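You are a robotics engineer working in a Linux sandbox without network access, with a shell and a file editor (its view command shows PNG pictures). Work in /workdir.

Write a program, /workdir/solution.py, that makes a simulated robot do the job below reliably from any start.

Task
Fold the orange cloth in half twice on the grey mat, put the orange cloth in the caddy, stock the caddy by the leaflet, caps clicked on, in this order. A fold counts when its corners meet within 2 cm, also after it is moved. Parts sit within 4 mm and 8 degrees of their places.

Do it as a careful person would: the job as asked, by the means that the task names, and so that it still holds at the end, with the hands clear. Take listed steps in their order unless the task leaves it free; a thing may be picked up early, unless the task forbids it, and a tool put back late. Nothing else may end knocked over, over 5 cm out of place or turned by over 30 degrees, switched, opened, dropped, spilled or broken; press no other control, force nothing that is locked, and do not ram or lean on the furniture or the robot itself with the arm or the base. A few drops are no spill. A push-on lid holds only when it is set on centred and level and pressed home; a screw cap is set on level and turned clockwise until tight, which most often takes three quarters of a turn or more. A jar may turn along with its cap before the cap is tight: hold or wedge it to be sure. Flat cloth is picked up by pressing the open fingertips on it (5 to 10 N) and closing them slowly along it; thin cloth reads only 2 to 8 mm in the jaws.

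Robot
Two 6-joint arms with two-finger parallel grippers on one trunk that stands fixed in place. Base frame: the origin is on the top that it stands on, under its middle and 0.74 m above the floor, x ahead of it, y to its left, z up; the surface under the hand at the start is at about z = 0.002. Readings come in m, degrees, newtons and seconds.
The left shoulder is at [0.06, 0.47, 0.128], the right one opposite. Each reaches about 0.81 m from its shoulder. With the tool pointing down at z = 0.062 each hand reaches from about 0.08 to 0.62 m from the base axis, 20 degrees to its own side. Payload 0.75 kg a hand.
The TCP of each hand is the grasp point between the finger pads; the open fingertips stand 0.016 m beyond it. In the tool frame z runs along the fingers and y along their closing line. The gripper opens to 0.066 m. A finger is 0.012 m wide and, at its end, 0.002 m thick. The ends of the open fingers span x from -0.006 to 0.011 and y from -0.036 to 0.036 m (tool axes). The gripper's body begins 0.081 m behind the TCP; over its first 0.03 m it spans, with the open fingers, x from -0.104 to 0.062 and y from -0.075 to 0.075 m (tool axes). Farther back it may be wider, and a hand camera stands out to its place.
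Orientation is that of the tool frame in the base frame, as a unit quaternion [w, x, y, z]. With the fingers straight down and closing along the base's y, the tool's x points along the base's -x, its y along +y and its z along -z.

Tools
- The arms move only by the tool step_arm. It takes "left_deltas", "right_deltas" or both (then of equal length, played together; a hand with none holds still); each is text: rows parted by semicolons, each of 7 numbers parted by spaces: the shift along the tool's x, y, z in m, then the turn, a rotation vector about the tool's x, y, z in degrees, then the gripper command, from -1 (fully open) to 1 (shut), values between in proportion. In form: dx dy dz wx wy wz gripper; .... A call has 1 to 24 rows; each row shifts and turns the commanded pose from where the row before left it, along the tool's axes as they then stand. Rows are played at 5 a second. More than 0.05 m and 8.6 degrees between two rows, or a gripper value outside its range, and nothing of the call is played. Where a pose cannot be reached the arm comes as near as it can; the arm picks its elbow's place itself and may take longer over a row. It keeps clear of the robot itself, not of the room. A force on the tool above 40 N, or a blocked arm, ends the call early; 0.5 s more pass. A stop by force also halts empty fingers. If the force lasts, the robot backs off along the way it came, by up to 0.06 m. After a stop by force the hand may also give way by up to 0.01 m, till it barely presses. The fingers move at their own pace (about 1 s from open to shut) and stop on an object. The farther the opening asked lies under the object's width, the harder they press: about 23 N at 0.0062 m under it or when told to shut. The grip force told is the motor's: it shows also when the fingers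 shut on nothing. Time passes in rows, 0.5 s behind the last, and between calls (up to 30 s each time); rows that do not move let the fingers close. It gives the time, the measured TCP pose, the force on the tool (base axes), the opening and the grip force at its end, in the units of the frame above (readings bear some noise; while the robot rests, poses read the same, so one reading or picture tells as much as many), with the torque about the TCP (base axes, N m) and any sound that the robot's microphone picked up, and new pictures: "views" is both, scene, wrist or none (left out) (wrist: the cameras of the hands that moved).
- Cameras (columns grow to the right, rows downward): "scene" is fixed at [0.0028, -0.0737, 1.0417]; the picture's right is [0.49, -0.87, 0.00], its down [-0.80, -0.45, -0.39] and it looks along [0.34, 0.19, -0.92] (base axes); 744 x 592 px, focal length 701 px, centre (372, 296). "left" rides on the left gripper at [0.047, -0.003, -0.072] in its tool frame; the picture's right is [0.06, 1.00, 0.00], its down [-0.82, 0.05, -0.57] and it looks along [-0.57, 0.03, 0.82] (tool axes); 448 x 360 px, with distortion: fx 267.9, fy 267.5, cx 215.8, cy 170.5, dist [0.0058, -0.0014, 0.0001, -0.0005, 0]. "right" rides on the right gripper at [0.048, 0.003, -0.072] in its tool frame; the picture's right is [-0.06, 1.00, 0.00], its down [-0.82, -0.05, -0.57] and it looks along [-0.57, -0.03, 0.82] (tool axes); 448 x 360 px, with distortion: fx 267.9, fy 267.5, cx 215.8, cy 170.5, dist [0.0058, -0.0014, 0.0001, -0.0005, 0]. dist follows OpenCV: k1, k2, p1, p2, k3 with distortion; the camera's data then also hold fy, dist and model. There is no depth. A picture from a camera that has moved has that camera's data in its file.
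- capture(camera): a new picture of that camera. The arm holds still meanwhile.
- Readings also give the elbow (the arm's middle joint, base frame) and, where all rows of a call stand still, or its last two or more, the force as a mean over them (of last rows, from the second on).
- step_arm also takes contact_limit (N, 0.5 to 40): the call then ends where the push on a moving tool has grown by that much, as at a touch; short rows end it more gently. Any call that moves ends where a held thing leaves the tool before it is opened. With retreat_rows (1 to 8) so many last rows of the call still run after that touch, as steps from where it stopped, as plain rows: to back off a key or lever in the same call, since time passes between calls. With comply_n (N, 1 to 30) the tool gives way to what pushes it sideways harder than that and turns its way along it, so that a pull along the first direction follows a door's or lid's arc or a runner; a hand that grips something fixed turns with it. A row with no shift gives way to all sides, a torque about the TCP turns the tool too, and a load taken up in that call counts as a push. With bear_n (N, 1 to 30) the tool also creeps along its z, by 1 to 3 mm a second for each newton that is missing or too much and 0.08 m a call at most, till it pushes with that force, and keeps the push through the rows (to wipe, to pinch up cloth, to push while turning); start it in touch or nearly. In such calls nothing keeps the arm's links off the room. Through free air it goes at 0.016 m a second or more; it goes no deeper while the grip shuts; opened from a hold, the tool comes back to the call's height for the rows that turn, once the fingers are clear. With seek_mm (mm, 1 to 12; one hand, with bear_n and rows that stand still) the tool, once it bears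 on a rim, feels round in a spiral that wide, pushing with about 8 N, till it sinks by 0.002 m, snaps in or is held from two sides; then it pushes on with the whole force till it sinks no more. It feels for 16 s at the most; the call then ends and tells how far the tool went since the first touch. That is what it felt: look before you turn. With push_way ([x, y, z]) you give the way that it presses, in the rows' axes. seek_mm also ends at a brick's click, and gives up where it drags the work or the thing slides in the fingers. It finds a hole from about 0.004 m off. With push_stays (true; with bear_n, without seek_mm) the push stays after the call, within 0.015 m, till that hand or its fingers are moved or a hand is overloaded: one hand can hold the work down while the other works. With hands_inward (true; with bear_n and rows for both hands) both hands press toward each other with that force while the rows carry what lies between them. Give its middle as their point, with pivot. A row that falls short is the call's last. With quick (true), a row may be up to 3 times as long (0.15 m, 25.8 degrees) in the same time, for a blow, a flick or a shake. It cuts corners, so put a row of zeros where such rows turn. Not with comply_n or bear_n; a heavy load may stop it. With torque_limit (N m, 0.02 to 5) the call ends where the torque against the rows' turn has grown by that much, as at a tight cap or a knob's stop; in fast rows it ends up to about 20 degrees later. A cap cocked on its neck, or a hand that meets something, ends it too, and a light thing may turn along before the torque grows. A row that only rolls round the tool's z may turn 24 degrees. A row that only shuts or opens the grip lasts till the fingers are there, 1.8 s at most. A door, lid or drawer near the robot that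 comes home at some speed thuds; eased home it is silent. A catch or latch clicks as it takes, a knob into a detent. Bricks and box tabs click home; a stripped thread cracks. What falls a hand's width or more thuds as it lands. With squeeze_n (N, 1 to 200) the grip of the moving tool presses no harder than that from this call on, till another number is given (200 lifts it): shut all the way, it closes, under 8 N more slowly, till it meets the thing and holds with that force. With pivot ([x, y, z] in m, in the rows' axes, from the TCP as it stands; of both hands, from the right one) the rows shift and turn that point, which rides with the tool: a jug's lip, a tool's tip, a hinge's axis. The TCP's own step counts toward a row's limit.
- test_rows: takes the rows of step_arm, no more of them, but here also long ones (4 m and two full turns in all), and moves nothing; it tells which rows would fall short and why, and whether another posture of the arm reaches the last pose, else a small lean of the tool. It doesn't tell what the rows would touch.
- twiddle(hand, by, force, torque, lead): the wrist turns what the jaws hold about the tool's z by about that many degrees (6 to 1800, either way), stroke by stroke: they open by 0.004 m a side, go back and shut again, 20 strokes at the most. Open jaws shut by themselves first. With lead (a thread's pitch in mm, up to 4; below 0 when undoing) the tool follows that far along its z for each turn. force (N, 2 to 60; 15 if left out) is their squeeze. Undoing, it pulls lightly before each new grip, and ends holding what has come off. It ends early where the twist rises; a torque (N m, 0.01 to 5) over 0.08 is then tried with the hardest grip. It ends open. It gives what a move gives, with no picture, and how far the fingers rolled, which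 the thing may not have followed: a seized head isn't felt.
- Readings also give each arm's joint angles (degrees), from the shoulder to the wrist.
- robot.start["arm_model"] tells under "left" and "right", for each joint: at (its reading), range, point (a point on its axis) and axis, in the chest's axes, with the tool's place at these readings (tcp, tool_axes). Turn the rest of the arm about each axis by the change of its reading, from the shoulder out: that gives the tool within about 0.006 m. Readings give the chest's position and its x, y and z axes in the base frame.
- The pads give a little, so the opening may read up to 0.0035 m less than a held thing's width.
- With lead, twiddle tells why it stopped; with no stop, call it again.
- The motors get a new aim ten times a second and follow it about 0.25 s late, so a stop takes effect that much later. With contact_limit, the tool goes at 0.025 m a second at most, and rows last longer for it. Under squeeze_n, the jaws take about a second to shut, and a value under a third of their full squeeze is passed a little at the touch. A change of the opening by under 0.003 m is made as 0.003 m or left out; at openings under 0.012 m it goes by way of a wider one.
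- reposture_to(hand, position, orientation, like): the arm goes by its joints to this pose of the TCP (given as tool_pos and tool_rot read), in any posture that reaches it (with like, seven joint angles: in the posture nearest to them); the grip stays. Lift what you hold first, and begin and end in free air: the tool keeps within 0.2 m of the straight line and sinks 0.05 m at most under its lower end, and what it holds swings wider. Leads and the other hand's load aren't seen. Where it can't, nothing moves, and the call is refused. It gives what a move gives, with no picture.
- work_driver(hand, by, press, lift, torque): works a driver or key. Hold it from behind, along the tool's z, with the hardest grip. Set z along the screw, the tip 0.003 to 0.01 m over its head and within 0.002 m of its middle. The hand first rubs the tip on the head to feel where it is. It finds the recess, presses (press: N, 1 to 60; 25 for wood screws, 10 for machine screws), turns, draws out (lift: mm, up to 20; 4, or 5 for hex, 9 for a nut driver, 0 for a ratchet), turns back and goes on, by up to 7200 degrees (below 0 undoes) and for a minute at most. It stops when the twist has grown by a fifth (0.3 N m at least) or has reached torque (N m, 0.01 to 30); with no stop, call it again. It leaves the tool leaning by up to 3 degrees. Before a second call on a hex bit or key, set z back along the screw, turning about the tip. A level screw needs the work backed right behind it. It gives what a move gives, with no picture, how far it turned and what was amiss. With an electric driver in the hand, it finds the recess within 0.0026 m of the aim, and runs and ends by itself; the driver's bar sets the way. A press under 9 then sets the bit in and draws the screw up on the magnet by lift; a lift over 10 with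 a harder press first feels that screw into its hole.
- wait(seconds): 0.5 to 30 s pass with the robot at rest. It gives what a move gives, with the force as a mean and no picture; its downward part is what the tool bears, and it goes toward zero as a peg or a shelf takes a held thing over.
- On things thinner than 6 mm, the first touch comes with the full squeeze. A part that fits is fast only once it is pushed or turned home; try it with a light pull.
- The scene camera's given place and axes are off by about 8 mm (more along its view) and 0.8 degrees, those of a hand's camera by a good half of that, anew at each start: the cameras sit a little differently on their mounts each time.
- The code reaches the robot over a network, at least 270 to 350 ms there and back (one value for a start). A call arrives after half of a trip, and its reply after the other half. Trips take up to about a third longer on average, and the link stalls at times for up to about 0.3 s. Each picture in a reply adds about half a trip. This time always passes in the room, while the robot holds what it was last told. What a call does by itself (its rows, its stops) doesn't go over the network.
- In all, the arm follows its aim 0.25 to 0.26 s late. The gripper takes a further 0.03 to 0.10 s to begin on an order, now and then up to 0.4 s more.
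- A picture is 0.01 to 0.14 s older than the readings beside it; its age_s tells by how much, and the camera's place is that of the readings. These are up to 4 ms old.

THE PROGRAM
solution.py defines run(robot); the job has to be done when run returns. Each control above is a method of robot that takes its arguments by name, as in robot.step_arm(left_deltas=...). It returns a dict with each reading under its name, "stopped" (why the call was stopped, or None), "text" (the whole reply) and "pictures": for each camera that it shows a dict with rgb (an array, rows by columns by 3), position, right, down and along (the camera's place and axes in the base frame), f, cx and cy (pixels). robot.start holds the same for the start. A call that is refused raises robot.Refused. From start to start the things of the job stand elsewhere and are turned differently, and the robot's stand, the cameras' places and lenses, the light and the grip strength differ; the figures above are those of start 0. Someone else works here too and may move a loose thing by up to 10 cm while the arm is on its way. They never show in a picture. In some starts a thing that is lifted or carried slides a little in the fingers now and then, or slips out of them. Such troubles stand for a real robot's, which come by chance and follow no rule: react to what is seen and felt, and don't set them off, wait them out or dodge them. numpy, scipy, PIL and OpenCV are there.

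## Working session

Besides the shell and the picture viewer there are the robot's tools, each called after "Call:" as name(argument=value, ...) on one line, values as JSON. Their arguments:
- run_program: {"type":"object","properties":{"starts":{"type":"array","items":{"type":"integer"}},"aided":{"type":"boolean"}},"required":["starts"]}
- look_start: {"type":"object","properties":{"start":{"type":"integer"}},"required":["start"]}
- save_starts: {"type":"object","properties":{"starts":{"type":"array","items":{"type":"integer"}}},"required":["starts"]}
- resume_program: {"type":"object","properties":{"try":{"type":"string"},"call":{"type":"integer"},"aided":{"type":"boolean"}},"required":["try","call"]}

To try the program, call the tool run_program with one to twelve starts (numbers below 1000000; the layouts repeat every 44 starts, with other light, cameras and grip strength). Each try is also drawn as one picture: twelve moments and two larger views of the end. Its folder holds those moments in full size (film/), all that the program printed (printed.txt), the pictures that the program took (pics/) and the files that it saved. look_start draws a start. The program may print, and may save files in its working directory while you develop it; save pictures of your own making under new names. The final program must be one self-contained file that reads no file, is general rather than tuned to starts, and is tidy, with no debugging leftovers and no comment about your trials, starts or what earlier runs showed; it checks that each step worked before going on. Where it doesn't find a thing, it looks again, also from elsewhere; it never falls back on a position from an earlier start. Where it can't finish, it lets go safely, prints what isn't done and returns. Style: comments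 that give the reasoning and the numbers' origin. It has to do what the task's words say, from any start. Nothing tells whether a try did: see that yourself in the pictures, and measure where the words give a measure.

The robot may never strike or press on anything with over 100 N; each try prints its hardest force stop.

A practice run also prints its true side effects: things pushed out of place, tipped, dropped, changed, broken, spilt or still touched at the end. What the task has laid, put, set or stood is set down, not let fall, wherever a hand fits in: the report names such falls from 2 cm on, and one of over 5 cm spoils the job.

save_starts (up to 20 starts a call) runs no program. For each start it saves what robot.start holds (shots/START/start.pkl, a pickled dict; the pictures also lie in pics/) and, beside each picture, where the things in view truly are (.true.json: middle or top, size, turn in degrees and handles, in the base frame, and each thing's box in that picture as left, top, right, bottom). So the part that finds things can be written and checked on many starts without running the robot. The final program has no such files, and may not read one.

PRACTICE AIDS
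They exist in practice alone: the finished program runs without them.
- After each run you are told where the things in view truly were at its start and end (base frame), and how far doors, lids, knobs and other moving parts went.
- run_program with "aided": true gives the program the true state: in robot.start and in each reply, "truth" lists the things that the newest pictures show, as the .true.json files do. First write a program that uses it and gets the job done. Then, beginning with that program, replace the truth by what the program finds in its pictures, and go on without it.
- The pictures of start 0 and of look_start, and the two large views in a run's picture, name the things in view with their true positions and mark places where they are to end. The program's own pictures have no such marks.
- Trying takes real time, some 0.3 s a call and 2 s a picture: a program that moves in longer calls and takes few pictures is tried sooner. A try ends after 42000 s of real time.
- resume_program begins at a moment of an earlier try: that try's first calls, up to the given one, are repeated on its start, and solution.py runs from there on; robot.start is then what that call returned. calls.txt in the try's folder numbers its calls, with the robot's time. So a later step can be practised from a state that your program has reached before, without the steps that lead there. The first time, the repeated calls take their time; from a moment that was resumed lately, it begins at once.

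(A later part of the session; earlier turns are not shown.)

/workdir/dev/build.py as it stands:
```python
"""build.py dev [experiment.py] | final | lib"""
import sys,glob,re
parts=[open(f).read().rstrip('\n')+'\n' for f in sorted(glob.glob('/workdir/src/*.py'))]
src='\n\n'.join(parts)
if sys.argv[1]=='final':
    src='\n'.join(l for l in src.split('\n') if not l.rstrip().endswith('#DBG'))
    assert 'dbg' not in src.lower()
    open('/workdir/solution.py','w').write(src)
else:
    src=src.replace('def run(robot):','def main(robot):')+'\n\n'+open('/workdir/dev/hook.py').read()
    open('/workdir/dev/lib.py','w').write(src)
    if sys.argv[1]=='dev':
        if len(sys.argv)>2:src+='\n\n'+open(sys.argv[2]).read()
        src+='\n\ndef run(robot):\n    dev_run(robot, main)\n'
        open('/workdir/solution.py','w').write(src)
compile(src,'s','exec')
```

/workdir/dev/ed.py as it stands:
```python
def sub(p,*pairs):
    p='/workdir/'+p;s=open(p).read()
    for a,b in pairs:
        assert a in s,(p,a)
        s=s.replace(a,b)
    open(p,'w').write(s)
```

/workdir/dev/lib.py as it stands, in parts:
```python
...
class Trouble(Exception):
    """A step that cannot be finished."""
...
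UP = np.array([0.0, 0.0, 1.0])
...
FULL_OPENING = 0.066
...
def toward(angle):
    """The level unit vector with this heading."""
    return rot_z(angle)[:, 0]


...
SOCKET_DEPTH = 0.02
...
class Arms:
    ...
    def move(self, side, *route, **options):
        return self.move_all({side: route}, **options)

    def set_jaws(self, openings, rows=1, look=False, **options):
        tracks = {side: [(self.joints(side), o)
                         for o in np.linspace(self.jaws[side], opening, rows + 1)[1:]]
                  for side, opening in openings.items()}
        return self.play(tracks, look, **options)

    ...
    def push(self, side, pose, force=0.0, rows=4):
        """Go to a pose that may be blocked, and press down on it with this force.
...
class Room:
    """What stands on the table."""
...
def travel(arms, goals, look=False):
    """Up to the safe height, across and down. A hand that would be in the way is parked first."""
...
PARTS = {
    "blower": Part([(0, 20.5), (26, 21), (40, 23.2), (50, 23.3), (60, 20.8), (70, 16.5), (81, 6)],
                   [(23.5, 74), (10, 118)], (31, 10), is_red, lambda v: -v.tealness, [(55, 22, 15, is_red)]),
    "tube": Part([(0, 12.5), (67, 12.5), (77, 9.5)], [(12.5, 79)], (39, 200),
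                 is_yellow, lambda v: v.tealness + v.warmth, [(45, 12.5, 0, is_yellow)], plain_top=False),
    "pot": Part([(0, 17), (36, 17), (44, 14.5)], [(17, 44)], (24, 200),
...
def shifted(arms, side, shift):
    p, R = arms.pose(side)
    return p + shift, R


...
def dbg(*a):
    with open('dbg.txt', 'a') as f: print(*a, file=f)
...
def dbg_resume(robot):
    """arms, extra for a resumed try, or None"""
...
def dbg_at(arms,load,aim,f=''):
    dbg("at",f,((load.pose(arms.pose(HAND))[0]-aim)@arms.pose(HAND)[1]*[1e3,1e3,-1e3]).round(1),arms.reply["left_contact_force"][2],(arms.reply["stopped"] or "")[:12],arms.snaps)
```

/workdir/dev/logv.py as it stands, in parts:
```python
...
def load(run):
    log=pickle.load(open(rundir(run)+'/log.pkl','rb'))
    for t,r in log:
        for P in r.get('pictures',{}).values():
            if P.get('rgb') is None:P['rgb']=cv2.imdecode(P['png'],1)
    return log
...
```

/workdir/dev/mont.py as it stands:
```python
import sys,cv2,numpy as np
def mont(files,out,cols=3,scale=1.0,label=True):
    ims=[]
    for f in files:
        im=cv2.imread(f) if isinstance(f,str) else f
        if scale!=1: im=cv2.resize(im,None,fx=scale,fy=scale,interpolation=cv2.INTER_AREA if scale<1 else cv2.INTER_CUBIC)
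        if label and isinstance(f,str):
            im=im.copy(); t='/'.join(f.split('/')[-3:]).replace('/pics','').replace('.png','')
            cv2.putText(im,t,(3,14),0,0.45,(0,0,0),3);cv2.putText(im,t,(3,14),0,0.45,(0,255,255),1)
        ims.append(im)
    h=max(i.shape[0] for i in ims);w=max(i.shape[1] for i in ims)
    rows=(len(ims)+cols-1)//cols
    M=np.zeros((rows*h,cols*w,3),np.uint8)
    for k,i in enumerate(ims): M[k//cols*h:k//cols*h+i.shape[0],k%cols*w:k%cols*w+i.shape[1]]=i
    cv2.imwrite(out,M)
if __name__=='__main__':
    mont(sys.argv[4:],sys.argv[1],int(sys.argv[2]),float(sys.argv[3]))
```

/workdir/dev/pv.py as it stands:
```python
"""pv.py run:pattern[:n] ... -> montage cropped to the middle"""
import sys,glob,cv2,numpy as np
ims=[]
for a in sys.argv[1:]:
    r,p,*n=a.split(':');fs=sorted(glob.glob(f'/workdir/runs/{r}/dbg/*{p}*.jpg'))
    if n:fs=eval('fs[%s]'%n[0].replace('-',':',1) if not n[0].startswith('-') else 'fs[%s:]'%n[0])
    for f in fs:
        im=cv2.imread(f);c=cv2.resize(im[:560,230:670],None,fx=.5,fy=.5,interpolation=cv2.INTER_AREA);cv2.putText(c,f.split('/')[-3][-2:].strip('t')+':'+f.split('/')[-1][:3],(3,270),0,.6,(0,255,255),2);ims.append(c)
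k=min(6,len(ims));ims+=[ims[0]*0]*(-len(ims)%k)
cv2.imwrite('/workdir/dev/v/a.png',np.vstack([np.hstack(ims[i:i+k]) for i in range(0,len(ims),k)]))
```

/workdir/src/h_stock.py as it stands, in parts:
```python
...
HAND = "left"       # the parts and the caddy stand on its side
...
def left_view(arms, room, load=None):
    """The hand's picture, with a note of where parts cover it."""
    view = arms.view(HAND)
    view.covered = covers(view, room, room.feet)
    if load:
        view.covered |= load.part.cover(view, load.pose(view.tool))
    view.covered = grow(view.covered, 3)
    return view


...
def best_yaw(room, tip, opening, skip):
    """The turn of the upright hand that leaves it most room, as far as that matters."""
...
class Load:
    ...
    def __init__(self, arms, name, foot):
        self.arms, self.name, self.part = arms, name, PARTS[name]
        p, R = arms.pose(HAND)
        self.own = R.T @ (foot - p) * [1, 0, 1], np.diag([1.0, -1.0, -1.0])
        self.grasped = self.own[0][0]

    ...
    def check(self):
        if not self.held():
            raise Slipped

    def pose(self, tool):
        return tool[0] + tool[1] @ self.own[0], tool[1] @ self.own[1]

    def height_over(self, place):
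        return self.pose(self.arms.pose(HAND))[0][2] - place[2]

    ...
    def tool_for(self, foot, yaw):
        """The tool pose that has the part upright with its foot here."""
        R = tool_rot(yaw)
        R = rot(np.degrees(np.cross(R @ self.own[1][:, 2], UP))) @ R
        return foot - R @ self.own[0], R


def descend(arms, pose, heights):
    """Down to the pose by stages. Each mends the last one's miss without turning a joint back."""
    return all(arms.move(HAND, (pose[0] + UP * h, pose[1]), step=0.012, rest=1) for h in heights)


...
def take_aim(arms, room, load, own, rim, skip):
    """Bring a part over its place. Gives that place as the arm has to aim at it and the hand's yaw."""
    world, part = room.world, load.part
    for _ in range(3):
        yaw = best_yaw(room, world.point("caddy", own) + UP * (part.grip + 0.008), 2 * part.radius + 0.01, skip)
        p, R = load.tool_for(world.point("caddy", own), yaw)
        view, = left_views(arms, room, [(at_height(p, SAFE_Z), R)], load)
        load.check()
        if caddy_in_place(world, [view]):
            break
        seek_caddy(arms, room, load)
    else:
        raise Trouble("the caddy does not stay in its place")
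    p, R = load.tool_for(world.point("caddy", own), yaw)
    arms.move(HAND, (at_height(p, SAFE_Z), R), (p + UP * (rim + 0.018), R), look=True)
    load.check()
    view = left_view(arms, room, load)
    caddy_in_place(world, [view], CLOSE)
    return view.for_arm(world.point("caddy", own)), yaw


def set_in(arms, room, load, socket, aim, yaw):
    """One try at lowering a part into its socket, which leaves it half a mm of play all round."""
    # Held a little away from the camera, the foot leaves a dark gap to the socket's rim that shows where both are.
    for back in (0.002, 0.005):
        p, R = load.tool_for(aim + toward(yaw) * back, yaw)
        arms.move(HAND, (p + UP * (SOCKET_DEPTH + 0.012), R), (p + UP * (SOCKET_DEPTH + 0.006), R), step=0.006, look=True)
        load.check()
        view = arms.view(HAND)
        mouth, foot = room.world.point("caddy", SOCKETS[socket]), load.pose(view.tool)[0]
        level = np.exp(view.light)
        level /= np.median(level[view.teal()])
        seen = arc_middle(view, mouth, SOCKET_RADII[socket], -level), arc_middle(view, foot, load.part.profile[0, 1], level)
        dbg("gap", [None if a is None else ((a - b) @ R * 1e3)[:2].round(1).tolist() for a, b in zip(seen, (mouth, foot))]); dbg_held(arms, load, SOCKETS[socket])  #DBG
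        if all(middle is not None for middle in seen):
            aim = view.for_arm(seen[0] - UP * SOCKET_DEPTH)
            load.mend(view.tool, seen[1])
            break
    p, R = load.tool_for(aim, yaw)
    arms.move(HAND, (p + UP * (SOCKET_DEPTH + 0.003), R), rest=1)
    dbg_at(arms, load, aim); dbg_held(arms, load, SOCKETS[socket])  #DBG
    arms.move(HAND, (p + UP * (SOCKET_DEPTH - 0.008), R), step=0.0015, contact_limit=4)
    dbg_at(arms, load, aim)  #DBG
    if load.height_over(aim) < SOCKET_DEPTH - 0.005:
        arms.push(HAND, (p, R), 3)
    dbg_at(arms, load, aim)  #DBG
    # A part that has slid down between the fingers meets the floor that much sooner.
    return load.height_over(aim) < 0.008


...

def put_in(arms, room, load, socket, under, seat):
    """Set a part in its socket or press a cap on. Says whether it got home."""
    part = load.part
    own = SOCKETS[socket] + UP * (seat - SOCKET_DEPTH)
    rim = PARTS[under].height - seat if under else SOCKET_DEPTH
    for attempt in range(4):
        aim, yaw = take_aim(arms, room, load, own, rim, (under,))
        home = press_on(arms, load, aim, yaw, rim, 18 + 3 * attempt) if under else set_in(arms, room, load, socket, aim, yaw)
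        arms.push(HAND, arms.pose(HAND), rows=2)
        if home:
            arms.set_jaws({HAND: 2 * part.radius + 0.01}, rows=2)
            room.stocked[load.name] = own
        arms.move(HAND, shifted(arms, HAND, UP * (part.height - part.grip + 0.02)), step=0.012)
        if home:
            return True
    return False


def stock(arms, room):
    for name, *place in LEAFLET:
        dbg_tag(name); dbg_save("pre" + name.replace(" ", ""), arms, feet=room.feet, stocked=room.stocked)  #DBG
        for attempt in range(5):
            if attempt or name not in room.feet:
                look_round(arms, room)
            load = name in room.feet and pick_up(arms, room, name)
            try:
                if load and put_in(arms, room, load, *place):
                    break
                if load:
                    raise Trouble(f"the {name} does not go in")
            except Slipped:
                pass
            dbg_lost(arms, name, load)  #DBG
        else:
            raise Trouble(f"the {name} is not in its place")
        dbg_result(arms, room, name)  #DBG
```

```bash
cd /workdir; python - <<'E'
s=open('src/h_stock.py').read()
a=s.index('    p, R = load.tool_for(aim, yaw)\n    arms.move(HAND, (p + UP * (SOCKET_DEPTH + 0.003), R), rest=1)');b=s.index('def put_in(')
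new='''    for p, R in feel_about(arms, load, aim, yaw, 5):
        if sink(arms, load, aim, (p, R), SOCKET_DEPTH - np.array([0.003, 0.007])):
            arms.push(HAND, (p, R), 3)
            dbg_at(arms, load, aim, 3)  #DBG
            # A part that has slid down between the fingers meets the floor that much sooner.
            if load.height_over(aim) < 0.008:
                return True
    return False


def press_on(arms, load, aim, yaw, rim):
    """One try at pressing a cap home, which is heard as a snap."""
    descend(arms, load.tool_for(aim, yaw), (rim + 0.009, rim + 0.003))
    snaps = arms.snaps
    for k, (p, R) in enumerate(feel_about(arms, load, aim, yaw, 9)):
        # Half a mm off, a cap stops on the neck's bead, 4 to 9 mm high; much force there would twist it.
        # One that has slid in the fingers only seems to stop there, so a fair push is tried now and then.
        if sink(arms, load, aim, (p, R), (0.005, 0)) or k % 3 == 2:
            for force in (8, 13, 18, 23, 28, 33):
                short = load.height_over(aim)
                if arms.snaps > snaps or (short > 0.003 and force > 18):
                    break
                arms.push(HAND, (p + UP * short, R), force, 2)
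                dbg_at(arms, load, aim, force)  #DBG
        if arms.snaps > snaps:
            return True
    return False


'''
s=s[:a]+new+s[b:]
s=s.replace('''def set_in(''','''def feel_about(arms, load, aim, yaw, count):
    """Tool poses for so many tries round the aim, each with the part lifted clear over it first.

    The play of a fit is finer than the arm's aim. The tries follow a sunflower's spiral, a mm apart.
    """
    for k in range(count):
        p, R = load.tool_for(aim + 0.0006 * np.sqrt(k) * toward(137.5 * k), yaw)
        height = load.height_over(aim)
        if k:
            arms.push(HAND, shifted(arms, HAND, UP * 0.005), rows=2)
        arms.move(HAND, (p + UP * (height + (0.003 if k else -0.002)), R), rest=1)
        load.check()
        yield p, R


def sink(arms, load, aim, pose, heights):
    """Lower a part by stages for as long as it follows, so that it meets a rim with a few N only."""
    for height in heights:
        arms.push(HAND, (pose[0] + UP * height, pose[1]), rows=2)
        dbg_at(arms, load, aim)  #DBG
        if load.height_over(aim) > height + 0.0025:
            return False
    return True


def set_in(''')
s=s.replace("range(4):\n        aim, yaw","range(3):\n        aim, yaw").replace("rim, 18 + 3 * attempt)","rim)")
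open('src/h_stock.py','w').write(s)
E
cat > dev/x15.py <<'E'
def main(robot):
    arms,e=dbg_resume(robot);room=Room(arms.world);room.feet,room.stocked=e['feet'],e['stocked']
    global LEAFLET
    LEAFLET=[l for l in LEAFLET if l[0] not in room.stocked]
    stock(arms,room)
E
python dev/build.py dev dev/x15.py; grep -h saved runs/025_start3/dbg.txt | tr '\n' ' '
```

```text
saved survey 25 86.4 saved prebottle 26 89.5 saved prebluecap 48 138.7 saved preblower 78 189.4 saved pretube 94 220.6 saved preblackcap 121 269.4 saved prepot 139 301.8 saved prelid 163 346.1 
```

```bash
cd /workdir; python - <<'E'
import sys;sys.path.insert(0,'dev')
from ed import sub
sub('src/h_stock.py',('''    for height in heights:
        arms.push(HAND, (pose[0] + UP * height, pose[1]), rows=2)
        dbg_at(arms, load, aim)  #DBG
''','''    for height in heights:
        way = load.height_over(aim) - height
        if way > 0.002:
            arms.push(HAND, (pose[0] + UP * height, pose[1]), rows=2 + int(way / 0.006))
            dbg_at(arms, load, aim)  #DBG
'''),("(p, R), (0.005, 0))","(p, R), (max(rim - 0.005, 0.004), 0.004, 0))"))
E
python dev/build.py dev dev/x15.py
```

```text
(no output)
```

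Call:
resume_program(try="025_start3", call=94)

```text
start 3: the program ran to its end; ended at 423 s after 118 calls; force stops 0; side effects: none; picture: runs/026_start3/film.png
truly, at the start (base frame, m): orange cloth middle [0.403, -0.126, 0.019], its own corners [[0.294, -0.099, 0.003], [0.356, -0.157, 0.003], [0.468, -0.224, 0.005], [0.468, -0.012, 0.004]], 37% lying open; grey mat top [0.375, -0.145, 0.002], turned -90.0 degrees; caddy top [0.446, 0.2, 0.004], turned -90.0 degrees; white spray bottle middle [0.4, 0.433, 0.048], turned 146.0 degrees; red air blower middle [0.142, 0.165, 0.059], turned -32.0 degrees; yellow swab tube middle [0.227, 0.153, 0.039], turned -153.0 degrees; green putty pot middle [0.025, 0.302, 0.022], turned -145.0 degrees; blue bottle cap middle [0.314, 0.337, 0.015], turned 52.0 degrees; black tube cap middle [0.206, 0.402, 0.009], turned -45.0 degrees; green pot lid middle [0.246, 0.295, 0.008], turned -62.0 degrees; teal cleaning caddy middle [0.415, 0.2, 0.017], turned -90.0 degrees; leaflet middle [0.644, 0.285, 0.133], turned -90.0 degrees
truly, at the end (base frame, m): orange cloth middle [0.403, -0.126, 0.019], its own corners [[0.294, -0.099, 0.003], [0.356, -0.157, 0.003], [0.468, -0.224, 0.005], [0.468, -0.012, 0.004]], 37% lying open; grey mat top [0.375, -0.145, 0.002], turned -90.0 degrees; white spray bottle middle [0.319, 0.272, 0.052], turned 116.0 degrees; red air blower middle [0.319, 0.22, 0.063], turned -30.0 degrees; green putty pot middle [0.319, 0.13, 0.026], turned -105.0 degrees; blue bottle cap middle [0.319, 0.272, 0.091], turned -50.0 degrees; black tube cap middle [0.321, 0.172, 0.081], turned -106.0 degrees; green pot lid middle [0.319, 0.13, 0.048], turned 21.0 degrees; teal cleaning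 caddy middle [0.414, 0.2, 0.017], turned -90.0 degrees; yellow data lead middle [0.33, -0.453, 0.002]; red data lead middle [0.233, -0.453, 0.002]; yellow data plug middle [0.306, -0.545, 0.004], turned 90.0 degrees; red data plug middle [0.257, -0.545, 0.004], turned 90.0 degrees; yellow data plug middle [0.354, -0.545, 0.004], turned 90.0 degrees; blue data lead middle [0.427, -0.453, 0.002]; blue data plug middle [0.403, -0.545, 0.004], turned 90.0 degrees
```

```bash
cd /workdir; cat > dev/at.sh <<'E'
grep -h '^at\|^## \|Trouble:\|Error' /workdir/runs/$1/dbg.txt | sed 's/  */ /g; s/\[ /[/g; s/ \]/]/g; s/^at //' | cut -c1-50 | tr '\n' '|' | sed 's/|## /\n/g'; echo
E
bash dev/at.sh 026_start3
```

```text
## tube|[2.1 -1.1 19.1] 7.5 1|[3.7 -2.2 18.9] 14.5 1|[-2. 0.4 16.7] 1.3 1|[-0.4 1. 13.8] 1.2 1|3 [-1.7 1.7 -0.9] 8.6 1
black cap|[-0.6 1.1 8.2] 5.7 1|[-1.1 1.5 8.] 11.6 1|[-0.2 -0.6 8.3] 5.7 1|[-1.3 -0.6 8.] 8.8 1|[-1.9 -0.4 8.2] 4.9 1|[-2. -0.4 8.1] 7.2 1|8 [-1.6 -1.5 7.9] 9.5 1|13 [-1. -1.7 7.5] 14.0 1|18 [-1.2 -1.4 7.2] 20.1 1|[0.3 1. 7.8] 0.4 1|[-0.2 1.3 7.7] 8.1 1|[-0.3 -1. 7.4] 3.9 1|[-1.7 -0.1 7.3] 7.8 1|[-1.6 2.3 7.8] 7.2 1|[-2.8 3.1 7.9] 8.8 1|8 [-1.9 2.2 7.7] 10.1 1|13 [-1.3 1.9 7.1] 14.2 1|18 [-0.8 2.1 7.2] 18.1 1|[2.1 1.1 7.8] 4.5 1|[0.9 0.6 7.6] 8.0 1|[-2.4 0.7 7.1] 2.2 1|[-2.2 0.7 4.5] 1.6 1|[-2.6 0.8 0.5] 2.8 1|8 [-1.6 0.5 -0.5] 9.3 1|13 [-1.6 0.5 -1.6] 18.0 2
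pot|[0.1 0.2 17.1] 2.3 2|[0.1 -0.1 13.7] 1.5 2|3 [1. -0.5 -0.6] 2.9 2
lid|[-1.8 0.3 6.5] 11.5 2|[-1.8 0.5 6.4] 10.5 2|[-2.8 1.2 6.4] 16.1 2|[-0.5 -0.3 6.2] 7.7 2|[-0.8 -0.5 6.2] 8.5 2|[-2. -0.2 6.2] 12.3 2|[-1.8 -0.6 5.9] 6.9 2|[-3.2 -0.1 5.8] 13.7 2|8 [-2. -0.2 5.9] 8.9 2|13 [-0.6 -0.9 5.3] 14.7 2|18 [1.7 -2.1 -0.8] 13.8 2|23 [0.7 -1.4 -1.7] 26.8 3|
```

```bash
cd /workdir; grep -n "^grip\|^## \|^see" runs/026_start3/dbg.txt | cut -c1-90; ls runs/026_start3/dbg | tr '\n' ' '; python dev/pv.py 026_start3:overblackcap 026_start3:heldblackcap 026_start3:heldlid
```

```text
2:## tube
5:see tube [4.4 1.2 0. ] 0.9
7:see tube [-1.3  1.4  0.2] 0.9
11:grip tube 0.0235 32.9 [ 1.5 -0.  54.6]
37:## black cap
41:see black cap [ 1.4 -0.3 -0.1] 0.95
43:see black cap [-0.7 -0.1 -0.7] 0.95
47:grip black cap 0.0241 33.4 [ 2.9 -0.  20.3]
122:## pot
125:see pot [ 1.2 -3.  -0.1] 0.95
127:see pot [-0.3  1.1 -0.2] 0.95
131:grip pot 0.0325 33.3 [ 1.  -0.  39.4]
148:## lid
151:see lid [-1.9  0.3 -0.1] 0.95
153:see lid [-0.7  0.8 -0.6] 0.95
157:grip lid 0.0344 32.7 [ 2.6 -0.  19.4]
001_P_overtube.jpg 002_P_overtube.jpg 005_P_heldtube.jpg 009_P_heldtube.jpg 010_P_heldtube.jpg 023_P_overblackcap.jpg 024_P_overblackcap.jpg 027_P_heldblackcap.jpg 075_P_overpot.jpg 076_P_overpot.jpg 079_P_heldpot.jpg 082_P_heldpot.jpg 090_P_overlid.jpg 091_P_overlid.jpg 094_P_heldlid.jpg 
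```

View /workdir/dev/v/a.png

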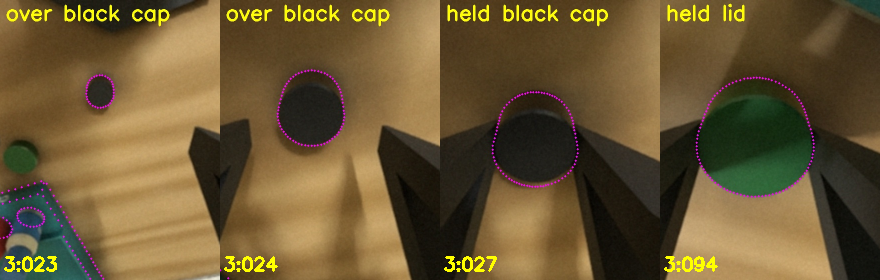

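```bash
cd /workdir; python - <<'E'
import sys;sys.path.insert(0,'dev')
from ed import sub
sub('src/h_stock.py',
('def feel_about(arms, load, aim, yaw, count):','def feel_about(arms, load, aim, yaw, count, pitch):'),
("The tries follow a sunflower's spiral, a mm apart.","The tries follow a sunflower's spiral."),
('0.0006 * np.sqrt(k)','pitch * np.sqrt(k)'),
('def set_in(arms, room, load, socket, aim, yaw):','def set_in(arms, room, load, socket, aim, yaw, pitch):'),
('feel_about(arms, load, aim, yaw, 5)','feel_about(arms, load, aim, yaw, 5, pitch)'),
('def press_on(arms, load, aim, yaw, rim):','def press_on(arms, load, aim, yaw, rim, pitch):'),
('feel_about(arms, load, aim, yaw, 9)','feel_about(arms, load, aim, yaw, 10, pitch)'),
('''    for attempt in range(3):
        aim, yaw''','''    for pitch in (0.0007, 0.001):
        aim, yaw'''),
('''        home = press_on(arms, load, aim, yaw, rim) if under else set_in(arms, room, load, socket, aim, yaw)
''','''        if under:
            home = press_on(arms, load, aim, yaw, rim, pitch)
        else:
            home = set_in(arms, room, load, socket, aim, yaw, pitch)
'''),
('''def stock(''','''def put_back(arms, room, load):
    """Stand a part where it came from. A new grasp mends whatever it did in the fingers."""
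    part = load.part
    opening = min(2 * part.radius + 0.018, FULL_OPENING)
    p, R = load.tool_for(load.origin, best_yaw(room, load.origin + UP * part.grip, opening, ()))
    travel(arms, {HAND: (p + UP * 0.015, R)})
    sink(arms, load, load.origin, (p, R), (0.008, 0.003, -0.002))
    arms.set_jaws({HAND: opening}, rows=4)
    room.feet[load.name] = load.origin
    arms.move(HAND, shifted(arms, HAND, UP * (part.height - part.grip + 0.02)), step=0.012)


def stock('''),
('''                if load:
                    raise Trouble(f"the {name} does not go in")
''','''                if load:
                    put_back(arms, room, load)
'''),
('self.arms, self.name, self.part = arms, name, PARTS[name]','self.arms, self.name, self.part, self.origin = arms, name, PARTS[name], foot'))
E
cat src/f_sheet.py src/g_cloth.py
```

```text
# ---------------------------------------------------------------------------------------------
# Seeing the cloth
# ---------------------------------------------------------------------------------------------

SIDE = 0.278        # of the cloth, as it measures lying flat
CLOTH_Z = 0.004     # the top of one layer on the mat


class Sheet:
    """The cloth's outline as the views show it at the height of an edge that lies on the mat."""

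    def __init__(self, views, middle):
        self.views, self.grid = views, Map(middle - 0.3, middle + 0.3, 0.001)
        masks, seen = zip(*(self.grid.warp(view, view.orange(), CLOTH_Z) for view in views))
        self.share = (np.array(masks) * seen).sum(0) / np.maximum(np.sum(seen, 0), 1)
        found = blobs(self.share > 0.5, 3000)
        if not found:
            raise Trouble("the cloth was not found")
        self.mask = ndimage.binary_fill_holes(found[0])
        self.unseen = np.sum(grow(self.mask, 3) & ~np.any(seen, 0))
        self.area = self.mask.sum() * self.grid.cell ** 2 / SIDE ** 2
        self.middle = self.grid.to_table(np.argwhere(self.mask).mean(0)[::-1], 0)
        rim = max(cv2.findContours(self.mask.astype(np.uint8), cv2.RETR_EXTERNAL, cv2.CHAIN_APPROX_NONE)[0], key=len)
        self.yaw = cv2.minAreaRect(rim)[2]
        # The outline runs anticlockwise, with a point for each mm.
        rim = ndimage.gaussian_filter1d(rim[::-1, 0].astype(float), 1, 0, mode="wrap")
        run = np.r_[0, np.cumsum(norm(np.diff(rim, axis=0)))]
        self.rim = self.grid.to_table(np.stack([np.interp(np.arange(run[-1]), run, c) for c in rim.T], 1), 0)

    def border(self, way):
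        """The straight line along the side that faces about this way, as (point, outward heading)."""
        way += wrap(self.yaw - way, 90)
        offsets = self.rim - self.middle
        out, along = offsets @ toward(way), offsets @ toward(way + 90)
        keep = (out > 0) & (np.abs(along) < 0.75 * np.abs(along).max())
        fit = least_squares(lambda line: line[0] + line[1] * along[keep] - out[keep], [np.median(out[keep]), 0],
                            loss="cauchy", f_scale=0.001).x
        return self.middle + toward(way) * fit[0], way - np.degrees(np.arctan(fit[1]))

    def frame(self, way):
        """Where the four borders meet, anticlockwise from the corner ahead and to the left."""
        lines = [self.border(way + 90 * k) for k in range(4)]
        normals = np.array([toward(h)[:2] for _, h in lines])
        reach = np.array([p @ toward(h) for p, h in lines])
        return np.array([at_height(np.linalg.solve(normals[[k, k - 3]], reach[[k, k - 3]]), 0) for k in range(4)])

    def nearest(self, p):
        return self.rim[np.argmin(norm(self.rim - at_height(p, 0)))]

    def edge(self, p, way):
        """Where a line from p leaves the cloth, as a mean over the width of a pinch."""
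        offsets = self.rim - at_height(p, 0)
        near = (np.abs(offsets @ toward(way + 90)) < 0.016) & (offsets @ toward(way) > 0)
        return at_height(p, 0) + toward(way) * np.median(offsets[near] @ toward(way))

    def peaks(self):
        """Points of the outline that may be corners: (doubt, point, inward heading).

        A corner that lies free is sharp, square and at the same place in all views; the end of a
        fold is blunter, and as it stands higher the views disagree about it.
        """
        def chords(mm):
            return [unit(np.roll(self.rim, -sign * mm, 0) - self.rim) for sign in (1, -1)]

        def angles(mm):
            ahead, behind = chords(mm)
            return np.degrees(np.arctan2(np.cross(ahead, behind)[:, 2], (ahead * behind).sum(1))) % 360

        fine, mid, coarse = angles(5), angles(11), angles(22)
        disputed = ndimage.uniform_filter(4 * self.share * (1 - self.share), 21)
        result = []
        for k in np.flatnonzero((mid == ndimage.minimum_filter1d(mid, 31, mode="wrap")) & (mid < 145)):
            doubt = max(0, fine[k] - 105) + abs(mid[k] - 92) / 2 + abs(coarse[k] - 88) / 2
            doubt += 200 * sample(disputed, self.grid.to_cells(self.rim[k:k + 1]))[0]
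            result.append((doubt, self.rim[k], heading(sum(chords(22))[k])))
        return sorted(result, key=lambda peak: peak[0])


def look_at_cloth(arms, middle):
    """Three views from nearly straight above, turned so that the fingers hide different parts."""
    arms.jaws.update(dict.fromkeys(SHOULDER, FULL_OPENING))
    outward = heading(middle - SHOULDER["right"])
    poses = [looking_at(middle, outward + turn, -20, 0.245) for turn in (60, 0, -60)]
    travel(arms, {"left": PARKED["left"], "right": poses[0]}, look=True)
    views = [arms.view("right")] + [arms.look({"right": pose})[0] for pose in poses[1:]]
    arms.world.adjust(views, ("mat", "caddy"), CLOSE)
    return Sheet(views, middle)
# ---------------------------------------------------------------------------------------------
# Handling the cloth
# ---------------------------------------------------------------------------------------------

PINCH = 0.032       # a narrower pinch raises too low a pleat to hold
WEDGE = 0.062
MARGIN = 0.010
LEANS = range(-30, 46, 5)
BANKS = (0, -15, 15, -30, 30, -45, 45)


def raised(stance, z):
    """Poses with the lowest corner of the fingertips, which are 0.01 wide, at this height."""
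    return {side: tip_pose(at_height(tip, z + 0.005 * abs(np.sin(np.radians(angles[1])))), angles)
            for side, (tip, angles) in stance.items()}


def one_step(poses):
    return {side: [pose] for side, pose in poses.items()}


def shifted(arms, side, shift):
    p, R = arms.pose(side)
    return p + shift, R


def rise(arms, sides, height=0.05):
    return arms.move_all({side: [shifted(arms, side, UP * 0.02), shifted(arms, side, UP * height)]
                          for side in sides}, step=0.012)


def bear(arms, side, opening, rows, force=5, **options):
    """Press straight down with the 5 N that take hold of cloth."""
    return arms.play({side: [(arms.joints(side), opening)] * rows}, bear_n=force,
                     push_way=(-arms.pose(side)[1][2]).round(4).tolist(), **options)


def come_down(arms, stance, opening, top=CLOTH_Z):
    """Bring the fingertips to just over the cloth; the arms are too stiff to go further unfelt."""
    arms.jaws.update(dict.fromkeys(stance, opening))
    travel(arms, raised(stance, top + 0.05), look=True)
    arms.move_all(one_step(raised(stance, top + 0.012)), step=0.01, rest=1)
    arms.settle(raised(stance, top + 0.008), 0.0015)
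    arms.move_all(one_step(raised(stance, top + 0.004)), rest=1)


def holds_cloth(arms, side):
    return arms.opening(side) > 0.0014


def corner_choices(corner, along, across):
    """Pinches at a corner with the pleat along one edge, so that it sends no wave into the cloth."""
    tip = corner + toward(along) * 0.009 + toward(across) * (PINCH / 2 + 0.004)
    return [(2 * abs(off), tip, (along + flip + off, lean, 0))
            for flip in (0, 180) for off in range(-48, 49, 8) for lean in LEANS]


def edge_choices(edge, inward):
    """Pinches whose pleat runs inward from an edge."""
    return [(3 * abs(off), edge + toward(inward) * 0.01, (inward + flip + off, lean, 0))
            for flip in (0, 180) for off in (0, -6, 6, -12, 12) for lean in LEANS]


def margin_choices(edge, inward, inset):
    """The same with the fingertips leaning so that only their outer corners touch, at this inset."""
    return [(0, edge + toward(inward) * (inset + 0.005 * np.cos(np.radians(lean))), (inward + flip, sign * lean, 0))
            for flip, sign in ((0, 1), (180, -1)) for lean in LEANS if lean >= 10]


def carried(room, before, tips, turns):
    """A stance at new places, with the hands turned along with the cloth and tilted as need be."""
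    choices = {side: [(abs(off) + np.hypot(lean - angles[1], bank - angles[2]) / 2, tips[side],
                       (angles[0] + turns[side] + off, lean, bank))
                      for off in (0, -12, 12, -24, 24) for lean in LEANS for bank in BANKS]
               for side, angles in before.items()}
    return best_stance(room, choices, 0)


def glide(length, drag):
    """Stops (way still to go, height) that brush a hanging cloth's hem on the mat and lay it down.

    The hands go further than they sink, by drag, which sweeps the hem back and pulls it straight.
    """
    return [(length + drag, length + 0.02), (length - 0.025, length - 0.03), (0.012, 0.03), (0, 0.014)]


def plan_laying(room, stance, ends, turns, way, stops):
    """Stances that lift the cloth straight up and then go along way to the ends, or None."""
    legs = [({side: at_height(tip, stops[0][1]) for side, (tip, _) in stance.items()}, dict.fromkeys(stance, 0))]
    legs += [({side: at_height(end - toward(way) * back, z) for side, end in ends.items()}, turns) for back, z in stops]
    plan = [stance]
    for tips, turned in legs:
        before = {side: (stance[side][1][0], *plan[-1][side][1][1:]) for side in stance}
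        plan.append(carried(room, before, tips, turned))
        if plan[-1] is None:
            return None
    return plan[1:]
```

```bash
cd /workdir; cat dev/cl3.py; echo ------; cat dev/x12.py; echo -----; grep -n "^def " dev/cl.py; cat dev/sv.py
```

```text
exec(open('/workdir/dev/cl.py').read())
def tcorners(arms):
    t=dbg_truth('orange cloth');f=shift(arms);c=np.array([f(q) for q in t['own_corners']])
    dbg('cloth',(c*1e3).round().astype(int).tolist(),t['lies_open'],t['top_z'],'sides',(norm(c-np.roll(c,1,0))*1e3).round().astype(int),'diag',(norm(c[:2]-c[2:])*1e3).round().astype(int))
    return c
def show(x):dbg('plan',[{s[0]:np.round(np.r_[st[s][0][:2]*1e3,wrap(st[s][1][0]),st[s][1][1:]]).astype(int).tolist() for s in st} if st else None for st in x or [None]])
def centre(room):
    m=room.world.pose('mat')[0];return np.array([m[0]-.035,np.clip(-.11,m[1]-.06,m[1]+.06),0])
def look(arms,C,tag):
    dbg_tag(tag);sh=look_at_cloth(arms,C);c=tcorners(arms);q=sh.frame(-28 if tag=='strip' else 0)
    dbg('sheet area %.3f unseen %d'%(sh.area,sh.unseen),'sides',(norm(q-np.roll(q,1,0))*1e3).round().astype(int),'gaps',[int(norm(sh.nearest(p)-p)*1e3) for p in q])
    dbg_sheet(sh,c,tag);dbg_save(tag,arms,C=C);return sh
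def dbg_sheet(sh,c,tag,half=.19):
    cell=half/300;u=np.arange(half,-half,-cell)[:600];m=sh.middle;X,Y=np.meshgrid(m[0]+u,m[1]+u,indexing='ij');P=np.stack([X,Y,X*0+.004],-1)
    acc=np.zeros((600,600,3));n=np.zeros((600,600,1))
    for v in sh.views:
        px=v.pixels(P).astype(np.float32);im=cv2.remap(np.ascontiguousarray(v.rgb[...,::-1]),px[...,0],px[...,1],cv2.INTER_CUBIC);s=v.sees(P)[...,None];acc+=im*s;n+=s
    im=(acc/np.maximum(n,1)).astype(np.uint8);f=lambda p:(int((m[1]+half-p[1])/cell),int((m[0]+half-p[0])/cell))
    for k,p in enumerate(c):cv2.circle(im,f(p),4,(0,255,0),2);cv2.putText(im,str(k),f(p),0,.8,(255,255,255),2)
    if sh.area<.9 and tag[:4] in('heap','laid'):
        for d,p,h in sh.peaks():cv2.line(im,f(p),f(p-toward(h)*.015),(255,255,0),2);cv2.putText(im,'%d'%d,f(p-toward(h)*.025+[-.004,.01,0]),0,.8,(255,255,0),2)
    cv2.putText(im,os.getcwd().split('/')[-1].replace('start','')+' '+tag,(3,28),0,1,(0,255,255),2);dbg_img('S_'+tag,im)
COUNT=[0]
def pinch(arms,side):
    v=(COUNT[0]+int(os.getcwd().split('start')[-1].split('_')[0]))%3;COUNT[0]+=1;t=arms.reply['time_s']
    bear(arms,side,arms.jaws[side],5,2 if v==2 else 5,squeeze_n=200)
    bear(arms,side,0,1,2 if v==2 else 5,**({'squeeze_n':20} if v==1 else {}));a=(arms.opening(side),arms.reply[side+'_grasp_force']);t=arms.reply['time_s']-t
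    if a[1]<15:arms.play({side:[(arms.joints(side),0)]*3},squeeze_n=21)
    dbg('pinch v%d %.0fs'%(v,t),a,(arms.opening(side),arms.reply[side+'_grasp_force']))
def take(arms,st,opening=PINCH,top=CLOTH_Z):
    come_down(arms,st,opening,top)
    for s in st:pinch(arms,s)
    arms.move_all(one_step(raised(st,.04)),step=.008,look=True)
    ok=all(holds_cloth(arms,s) for s in st)
    if not ok:dbg('## MISS',[arms.opening(s) for s in st]);arms.move_all(one_step(raised(st,.014)),step=.008);let_go(arms,st)
    return ok
def let_go(arms,sides,opening=.026):
    arms.set_jaws(dict.fromkeys(sides,opening),rows=2);rise(arms,sides)
def lay(arms,plan):
    for stance,step,rest in zip(plan,[.015,.015]+[.012]*(len(plan)-3)+[.006],[2,4]+[0]*(len(plan)-3)+[1]):
        if not arms.move_all({s:[tip_pose(*stance[s])] for s in stance},step=step,rest=rest):dbg('## STOP',arms.reply['stopped'])
def slide(arms,shifts,force=4,step=.008):
    t=arms.track({s:[shifted(arms,s,d)] for s,d in shifts.items()},step)
    return arms.play({s:[(arms.joints(s),arms.jaws[s])]*4+x+x[-1:] for s,x in t.items()},bear_n=force)
def tug(arms,room,points,shifts):
    st=best_stance(room,{s:[(0,at_height(p,.004),(yaw,lean,0)) for yaw in range(0,360,20) for lean in LEANS] for s,p in points.items()},0,(0,.05));show([st])
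    come_down(arms,st,0);slide(arms,shifts);rise(arms,st)
def spread(arms,room,sh):
    C=centre(room);pairs=[]
    for a,b in itertools.permutations(sh.peaks()[:7],2):
        d=norm(a[1]-b[1]);u=heading(a[1]-b[1])
        if not(.1<d<SIDE+.008 and abs(wrap(u-90))<100):continue
        g=np.sign((sh.middle-a[1])@toward(u+90))
        pairs.append((a[0]+b[0]+(abs(wrap(a[2]-u-135*g))+abs(wrap(b[2]-u-45*g)))/4+300*max(0,.2-d)+abs(wrap(u-90))/8,a,b,g))
    for cost,a,b,g in sorted(pairs,key=lambda p:p[0]):
        al={'left':a[2]+45*g,'right':b[2]-45*g}
        st=best_stance(room,{'left':corner_choices(at_height(a[1],.004),al['left'],a[2]-45*g),'right':corner_choices(at_height(b[1],.004),al['right'],b[2]+45*g)},PINCH,(0,.05))
        if st is None:continue
        turns={'left':wrap(-90-al['left']),'right':wrap(90-al['right'])}
        ends={s:C+np.array([SIDE/2+.02,k*(SIDE/2-.01),0]) for s,k in(('left',1),('right',-1))}
        plan=plan_laying(room,st,ends,turns,0,glide(SIDE-.03,.04))
        if plan:break
    else:raise Trouble('no pair')
    dbg('## pair',round(cost),a[1],b[1],g);show([st]);show(plan)
    if not take(arms,st):return
    # stretch
    arms.move_all(one_step(raised(st,.07)),step=.012)
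    u=unit(at_height(st['left'][0]-st['right'][0],0));more=(SIDE-.02-norm(st['left'][0]-st['right'][0]))/2
    lay(arms,plan);let_go(arms,st,.034)
def smooth(arms,room,sh,way,far):
    q=sh.frame(0);pair,ways=((1,2),(135,-135)) if way<0 else ((0,3),(45,-45))
    c=[sh.nearest(q[k]+toward(w)*.02) for k,w in zip(pair,ways)]
    want=max(0,SIDE+.001-norm(c[0]-c[1]))/2;u=unit(c[0]-c[1])
    tug(arms,room,{s:p-toward(w)*.016 for s,p,w in zip(SHOULDER,c,ways)},{s:np.array([way*far,0,0])+u*want*np.sign(w) for s,w in zip(SHOULDER,ways)})
def flatten(arms,room):
    C=centre(room);sh=look(arms,C+[.04,0,0],'heap');tugs=0
    for k in range(5):
        if sh.area>.975:return sh
        if sh.area>.86 and tugs<2:
            if tugs:smooth(arms,room,sh,1,.04);sh=look(arms,C,'fwd')
            smooth(arms,room,sh,-1,.05);tugs+=1;sh=look(arms,C,'tug')
        else:spread(arms,room,sh);tugs=0;sh=look(arms,C+[.03,0,0],'laid')
    return sh
def fold(arms,room,choices,M,U,drag,opening,top):
    st=best_stance(room,choices,opening,(0,.05));show([st]);d=st['left'][0]-st['right'][0]
    ends={'left':M+toward(U)*norm(d)/2,'right':M-toward(U)*norm(d)/2}
    plan=plan_laying(room,st,ends,dict.fromkeys(st,wrap(U-heading(d))),U-90,glide(SIDE/2,drag));show(plan)
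    if not take(arms,dict(list(st.items())),opening,top):return False
    lay(arms,plan);let_go(arms,st);return True
def fold1(arms,room,sh):
    C=centre(room);q=sh.frame(0);L=SIDE/2-MARGIN/2
    P={'left':q[1]+unit(q[0]-q[1])*L,'right':q[2]+unit(q[3]-q[2])*L};u=heading(P['left']-P['right'])
    ch={s:edge_choices(at_height(sh.edge(P[s]+toward(h)*.05,h+180),.004),h) for s,h in(('left',u+180),('right',u))}
    fold(arms,room,ch,C+[.055,-.045,0],62,.05,PINCH,.004);return look(arms,C,'strip')
def fold2(arms,room,sh):
    C=centre(room);q=sh.frame(-28);op,cl=(q[1]+q[2])/2,(q[0]+q[3])/2;u=heading(op-cl);n=toward(u)
    op,cl=sh.edge(op-n*.05,u),sh.edge(cl+n*.05,u+180)
    ch={'left':margin_choices(at_height(op,.005),u+180,.004),'right':margin_choices(at_height(cl,.005),u,.005)}
    fold(arms,room,ch,C+[.09,.03,0],100,.07,PINCH+.004,.005);return look(arms,C,'packet')
def stow(arms,room,sh):
    q=sh.frame(10);inw=heading(q[3]-q[1]);tip=at_height(q[1]+toward(inw)*.022,.003);w=arms.world
    st=best_stance(room,{'left':[(0,tip,(inw+f,l,0)) for f in(0,180) for l in LEANS]},WEDGE,(0,.05));show([st])
    yaw=heading(w.pose('caddy')[1][:,0]);way=135+wrap(yaw,90);mid=w.point('caddy',TRAY_MIDDLE);L=SIDE/2*2**.5-.022
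    end=mid+toward(way)*(L-SIDE/4*2**.5)
    plan=plan_laying(room,st,{'left':end},{'left':wrap(way+180-inw)},way,[(L+.01,L+.075),(L+.01,L+.02),(L-.04,L-.025),(.012,.035),(0,.013)]);show(plan)
    travel(arms,{'right':PARKED['right']})
    if not take(arms,st,WEDGE,.003):return
    for k in range(2):arms.move('left',tip_pose(*plan[k]['left']),step=.015,rest=3);scene(arms,'hang')
    for k in range(2,6):arms.move('left',tip_pose(*plan[k]['left']),step=.01);k in(3,5) and scene(arms,'low')
    let_go(arms,['left'],.05);dbg_tag('tray');travel(arms,{'left':looking_at(mid,-30,-15,.22)},look=True);c=tcorners(arms)
    v=arms.view('left');dbg_sheet(Sheet([v],mid),c,'tray');dbg_save('tray',arms)
------
exec(open('/workdir/dev/cl3.py').read())
def main(robot):
    arms=dbg_begin(robot);room=true_room(arms)
    sh=flatten(arms,room);sh=fold1(arms,room,sh)
    if not .47<sh.area<.58:return
    sh=fold2(arms,room,sh)
    if sh.area<.33:stow(arms,room,sh)
-----
2:def scene(arms,tag=''):
5:def best_rot(side,pts,yaw,period=180,turn_cost=.5):
13:def low(R):return .0051*np.sqrt(1-min(1,R[2,2]**2))
14:def pinch_old(arms,poses,opening=.03,force=5,z=.007):
28:def lifted(arms,s,dz,d=(0,0,0)):
30:def overview(arms):
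34:def true_room(arms):
40:def shift(arms):
43:def options(room,side,tip,yaw,slack=(0,),flip=(0,180),leans=range(-30,46,5),opening=.04,rise=(0,.04),banks=(0,)):
52:def choose(room,tips,yaws,flips=None,**k):
58:def goto(arms,poses):
60:def pinch2(arms,P,opening=.032,force=5,z=.007):
72:def fold_by_middle(arms,room,pts,mid_end,u_end,d_end,L,opening=.032,z=.007,drag=.04,tag='',zend=.012):
91:def top_view(arms,c,tag='top'):
"""sv.py 'runglob,runglob' pattern cols scale : montage of saved debug images"""
import sys,glob;sys.path.insert(0,'/workdir/dev')
from mont import mont
fs=[f for r in sys.argv[1].split(',') for d in sorted(glob.glob('/workdir/runs/'+r)) for f in sorted(set(g for p in sys.argv[2].split(',') for g in glob.glob(d+'/dbg/*'+p+'*.jpg')))]
mont(fs,'/workdir/dev/v/a.png',int(sys.argv[3]),float(sys.argv[4]),False);print(len(fs))
```

```bash
cd /workdir; sed -n 1,4p dev/cl.py; sed -n 34,42p dev/cl.py; python dev/sv.py '019_start*' S_ 10 0.25; for d in runs/019*; do echo -n "${d##*_}: "; ls $d/dbg | grep S_ | sed 's/.*S_//; s/.jpg//' | tr '\n' ' '; echo; done
```

```text
def scene(arms,tag=''):
    dbg_tag(tag);r=arms.robot.capture(camera='scene');t=dbg_truth('orange cloth')
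    c=np.array(t['own_corners']);dbg('cloth',c.tolist(),t['lies_open'],t['top_z'],'sides',np.round(norm(c-np.roll(c,1,0)),3),{k:v for k,v in t.items() if k not in('name','centre','corners','top_z','own_corners','lies_open')});return c,np.array(t['centre'])
def true_room(arms):
    room=Room(arms.world);arms.robot.capture(camera='scene')
    for n,m in SH.items():
        t=dbg_truth(m)
        if t:room.feet[n]=at_height(t['centre'],0)
    return room
def shift(arms):
    t=dbg_truth('grey mat');p,R=arms.world.pose('mat');A=rot_z(wrap(heading(R[:,0])-90,180))
    return lambda q:at_height(p+A@(np.array(q)-t['top']),q[2])
38
start0: heap laid tug strip 
start1: heap laid tug strip packet tray 
start2: heap laid laid 
start3: heap laid tug strip 
start4: heap laid laid laid laid laid strip 
start5: heap laid strip packet tray 
start6: heap laid laid laid laid laid strip 
start7: heap laid 
```

View /workdir/dev/v/a.png

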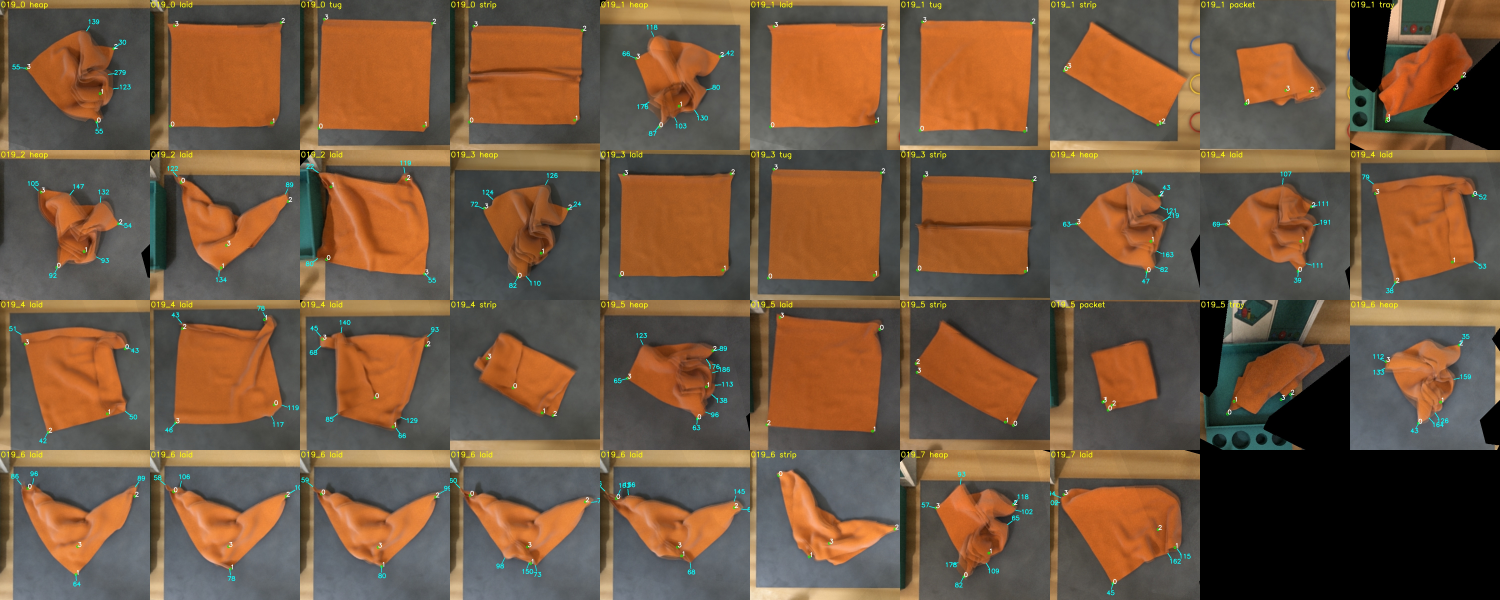

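```bash
cd /workdir; for s in 0 1 2 3 4 5 6 7; do echo -n "$s: "; grep -h "^pinch\|^## MISS\|^## STOP\|^## \(strip\|packet\|laid\)" runs/019_start$s/dbg.txt | sed 's/pinch \(v.\) [0-9]*s ([^)]*) (\([^,]*\),.*/\1=\2/; s/## //; s/0\.00//g' | tr '\n' ' '; echo; done; grep -h -B14 -A1 "MISS" runs/019_start0/dbg.txt | sed 's/  */ /g' | cut -c1-150
```

```text
0: v0=27 v1=2 laid v2=48 v0=88 MISS [2, 0.0] strip 
1: v1=22 v2=22 laid v0=2 v1=23 strip v2=2 v0=2 packet v1=36 
2: v2=23 v0=24 laid v1=2 v2=28 laid 
3: v0=2 v1=25 laid v2=14 v0=2 MISS [14, 2] strip 
4: v1=0.0 v2=14 MISS [0.0, 14] laid v0=2 v1=37 laid v2=0.0 v0=2 MISS [0.0, 2] laid v1=24 v2=24 laid v0=24 v1=2 laid v2=2 v0=2 strip 
5: v2=2 v0=17 laid v1=22 v2=22 strip v0=28 v1=2 packet v2=17 
6: v0=23 v1=23 laid v2=16 v0=23 MISS [12, 23] laid v1=12 v2=2 MISS [12, 2] laid v0=08 v1=74 MISS [04, 2] laid v2=0.0 v0=27 MISS [0.0, 27] laid v1=2 v2=31 strip 
7: v1=23 v2=23 laid v0=27 v1=23 
 64 209 l n2 [0.3596 0.0011 0.0127] e [-0.2 0.7 -0.1 0. 0.1 -0.1] F [0.5, -2.0, 2.7] op 0.032 0.1 
 64 209 r n2 [ 0.3513 -0.2607 0.0109] e [-0.5 -0.7 -1.1 -0.3 0.1 -0.3] F [2.0, 1.5, 1.5] op 0.0313 0.1 
 65 210 l n2 [0.3597 0.001 0.0075] e [-0.1 0.6 -1.3 0.2 0.1 0. ] F [-1.8, 0.3, 0.9] op 0.032 0.0 
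 65 210 r n2 [ 0.3524 -0.2589 0.0094] e [ 0.4 0.9 1.4 0.3 -0.2 0.3] F [0.4, 1.4, 3.0] op 0.0313 0.1 
 66 212 l n5 [0.3602 0. 0.0048] e [ 0.5 -0.9 -2.8 -0.2 -0.1 0.2] F [-1.1, 2.4, 9.9] op 0.032 0.2 {'bear_n': 2, 'push_way': [0.1705, 0.0018, 0.9853], '
 67 218 l n1 [0.3619 0.0003 0.005 ] e [ 1.7 0.3 0.2 -0.1 -0.1 0.2] F [2.2, -2.4, 5.0] op 0.0048 2.4 {'bear_n': 2, 'push_way': [0.1747, 0.0005, 0.9846]
 68 219 l n3 [0.3619 0.0002 0.0049] e [ 0. -0.1 -0. -0.1 -0.1 0.1] F [1.5, -1.6, 4.2] op 0.0048 2.2 {'squeeze_n': 21} 
pinch v2 8s (0.0048, 2.4) (0.0048, 2.2)
 69 221 r n5 [ 0.3524 -0.259 0.0039] e [ 1.1 0.6 -4. 0.1 -0.2 0. ] F [-2.3, -0.8, 15.2] op 0.0313 0.2 {'bear_n': 5, 'push_way': [0.004, -0.001, 1.0], 
 70 227 r n1 [ 0.3512 -0.2586 0.0041] e [-1.1 0.4 0.2 -0.2 0.2 -0.2] F [-1.0, 0.8, 7.1] op 0.0088 8.2 {'bear_n': 5, 'push_way': [0.0057, 0.0032, 1.0]}
 71 228 r n3 [ 0.3512 -0.2586 0.0041] e [0. 0. 0. 0. 0. 0.] F [-1.0, 0.5, 6.1] op 0.0088 7.3 {'squeeze_n': 21} 
pinch v0 8s (0.0088, 8.2) (0.0088, 7.3)
 72 230 l n6 [0.3579 0.0018 0.0288] e [ -1.8 1.2 -12.1 0.6 0.5 0. ] F [1.1, 0.0, -0.1] op 0.002 23.4 ['stopped in row 4 (right hand): the held thing l
 72 230 r n6 [ 0.3517 -0.2611 0.0296] e [ -0.1 -1.2 -10.4 -0.1 0.2 0.2] F [1.6, 1.7, -0.3] op 0.0 16.2 ['stopped in row 4 (right hand): the held thing
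## MISS [0.002, 0.0]
 73 232 l n2 [0.3582 0.0023 0.0051] e [-1.5 1.6 -9.7 1.2 0.7 -0.1] F [0.9, -0.4, 2.8] op 0.002 22.7 
```

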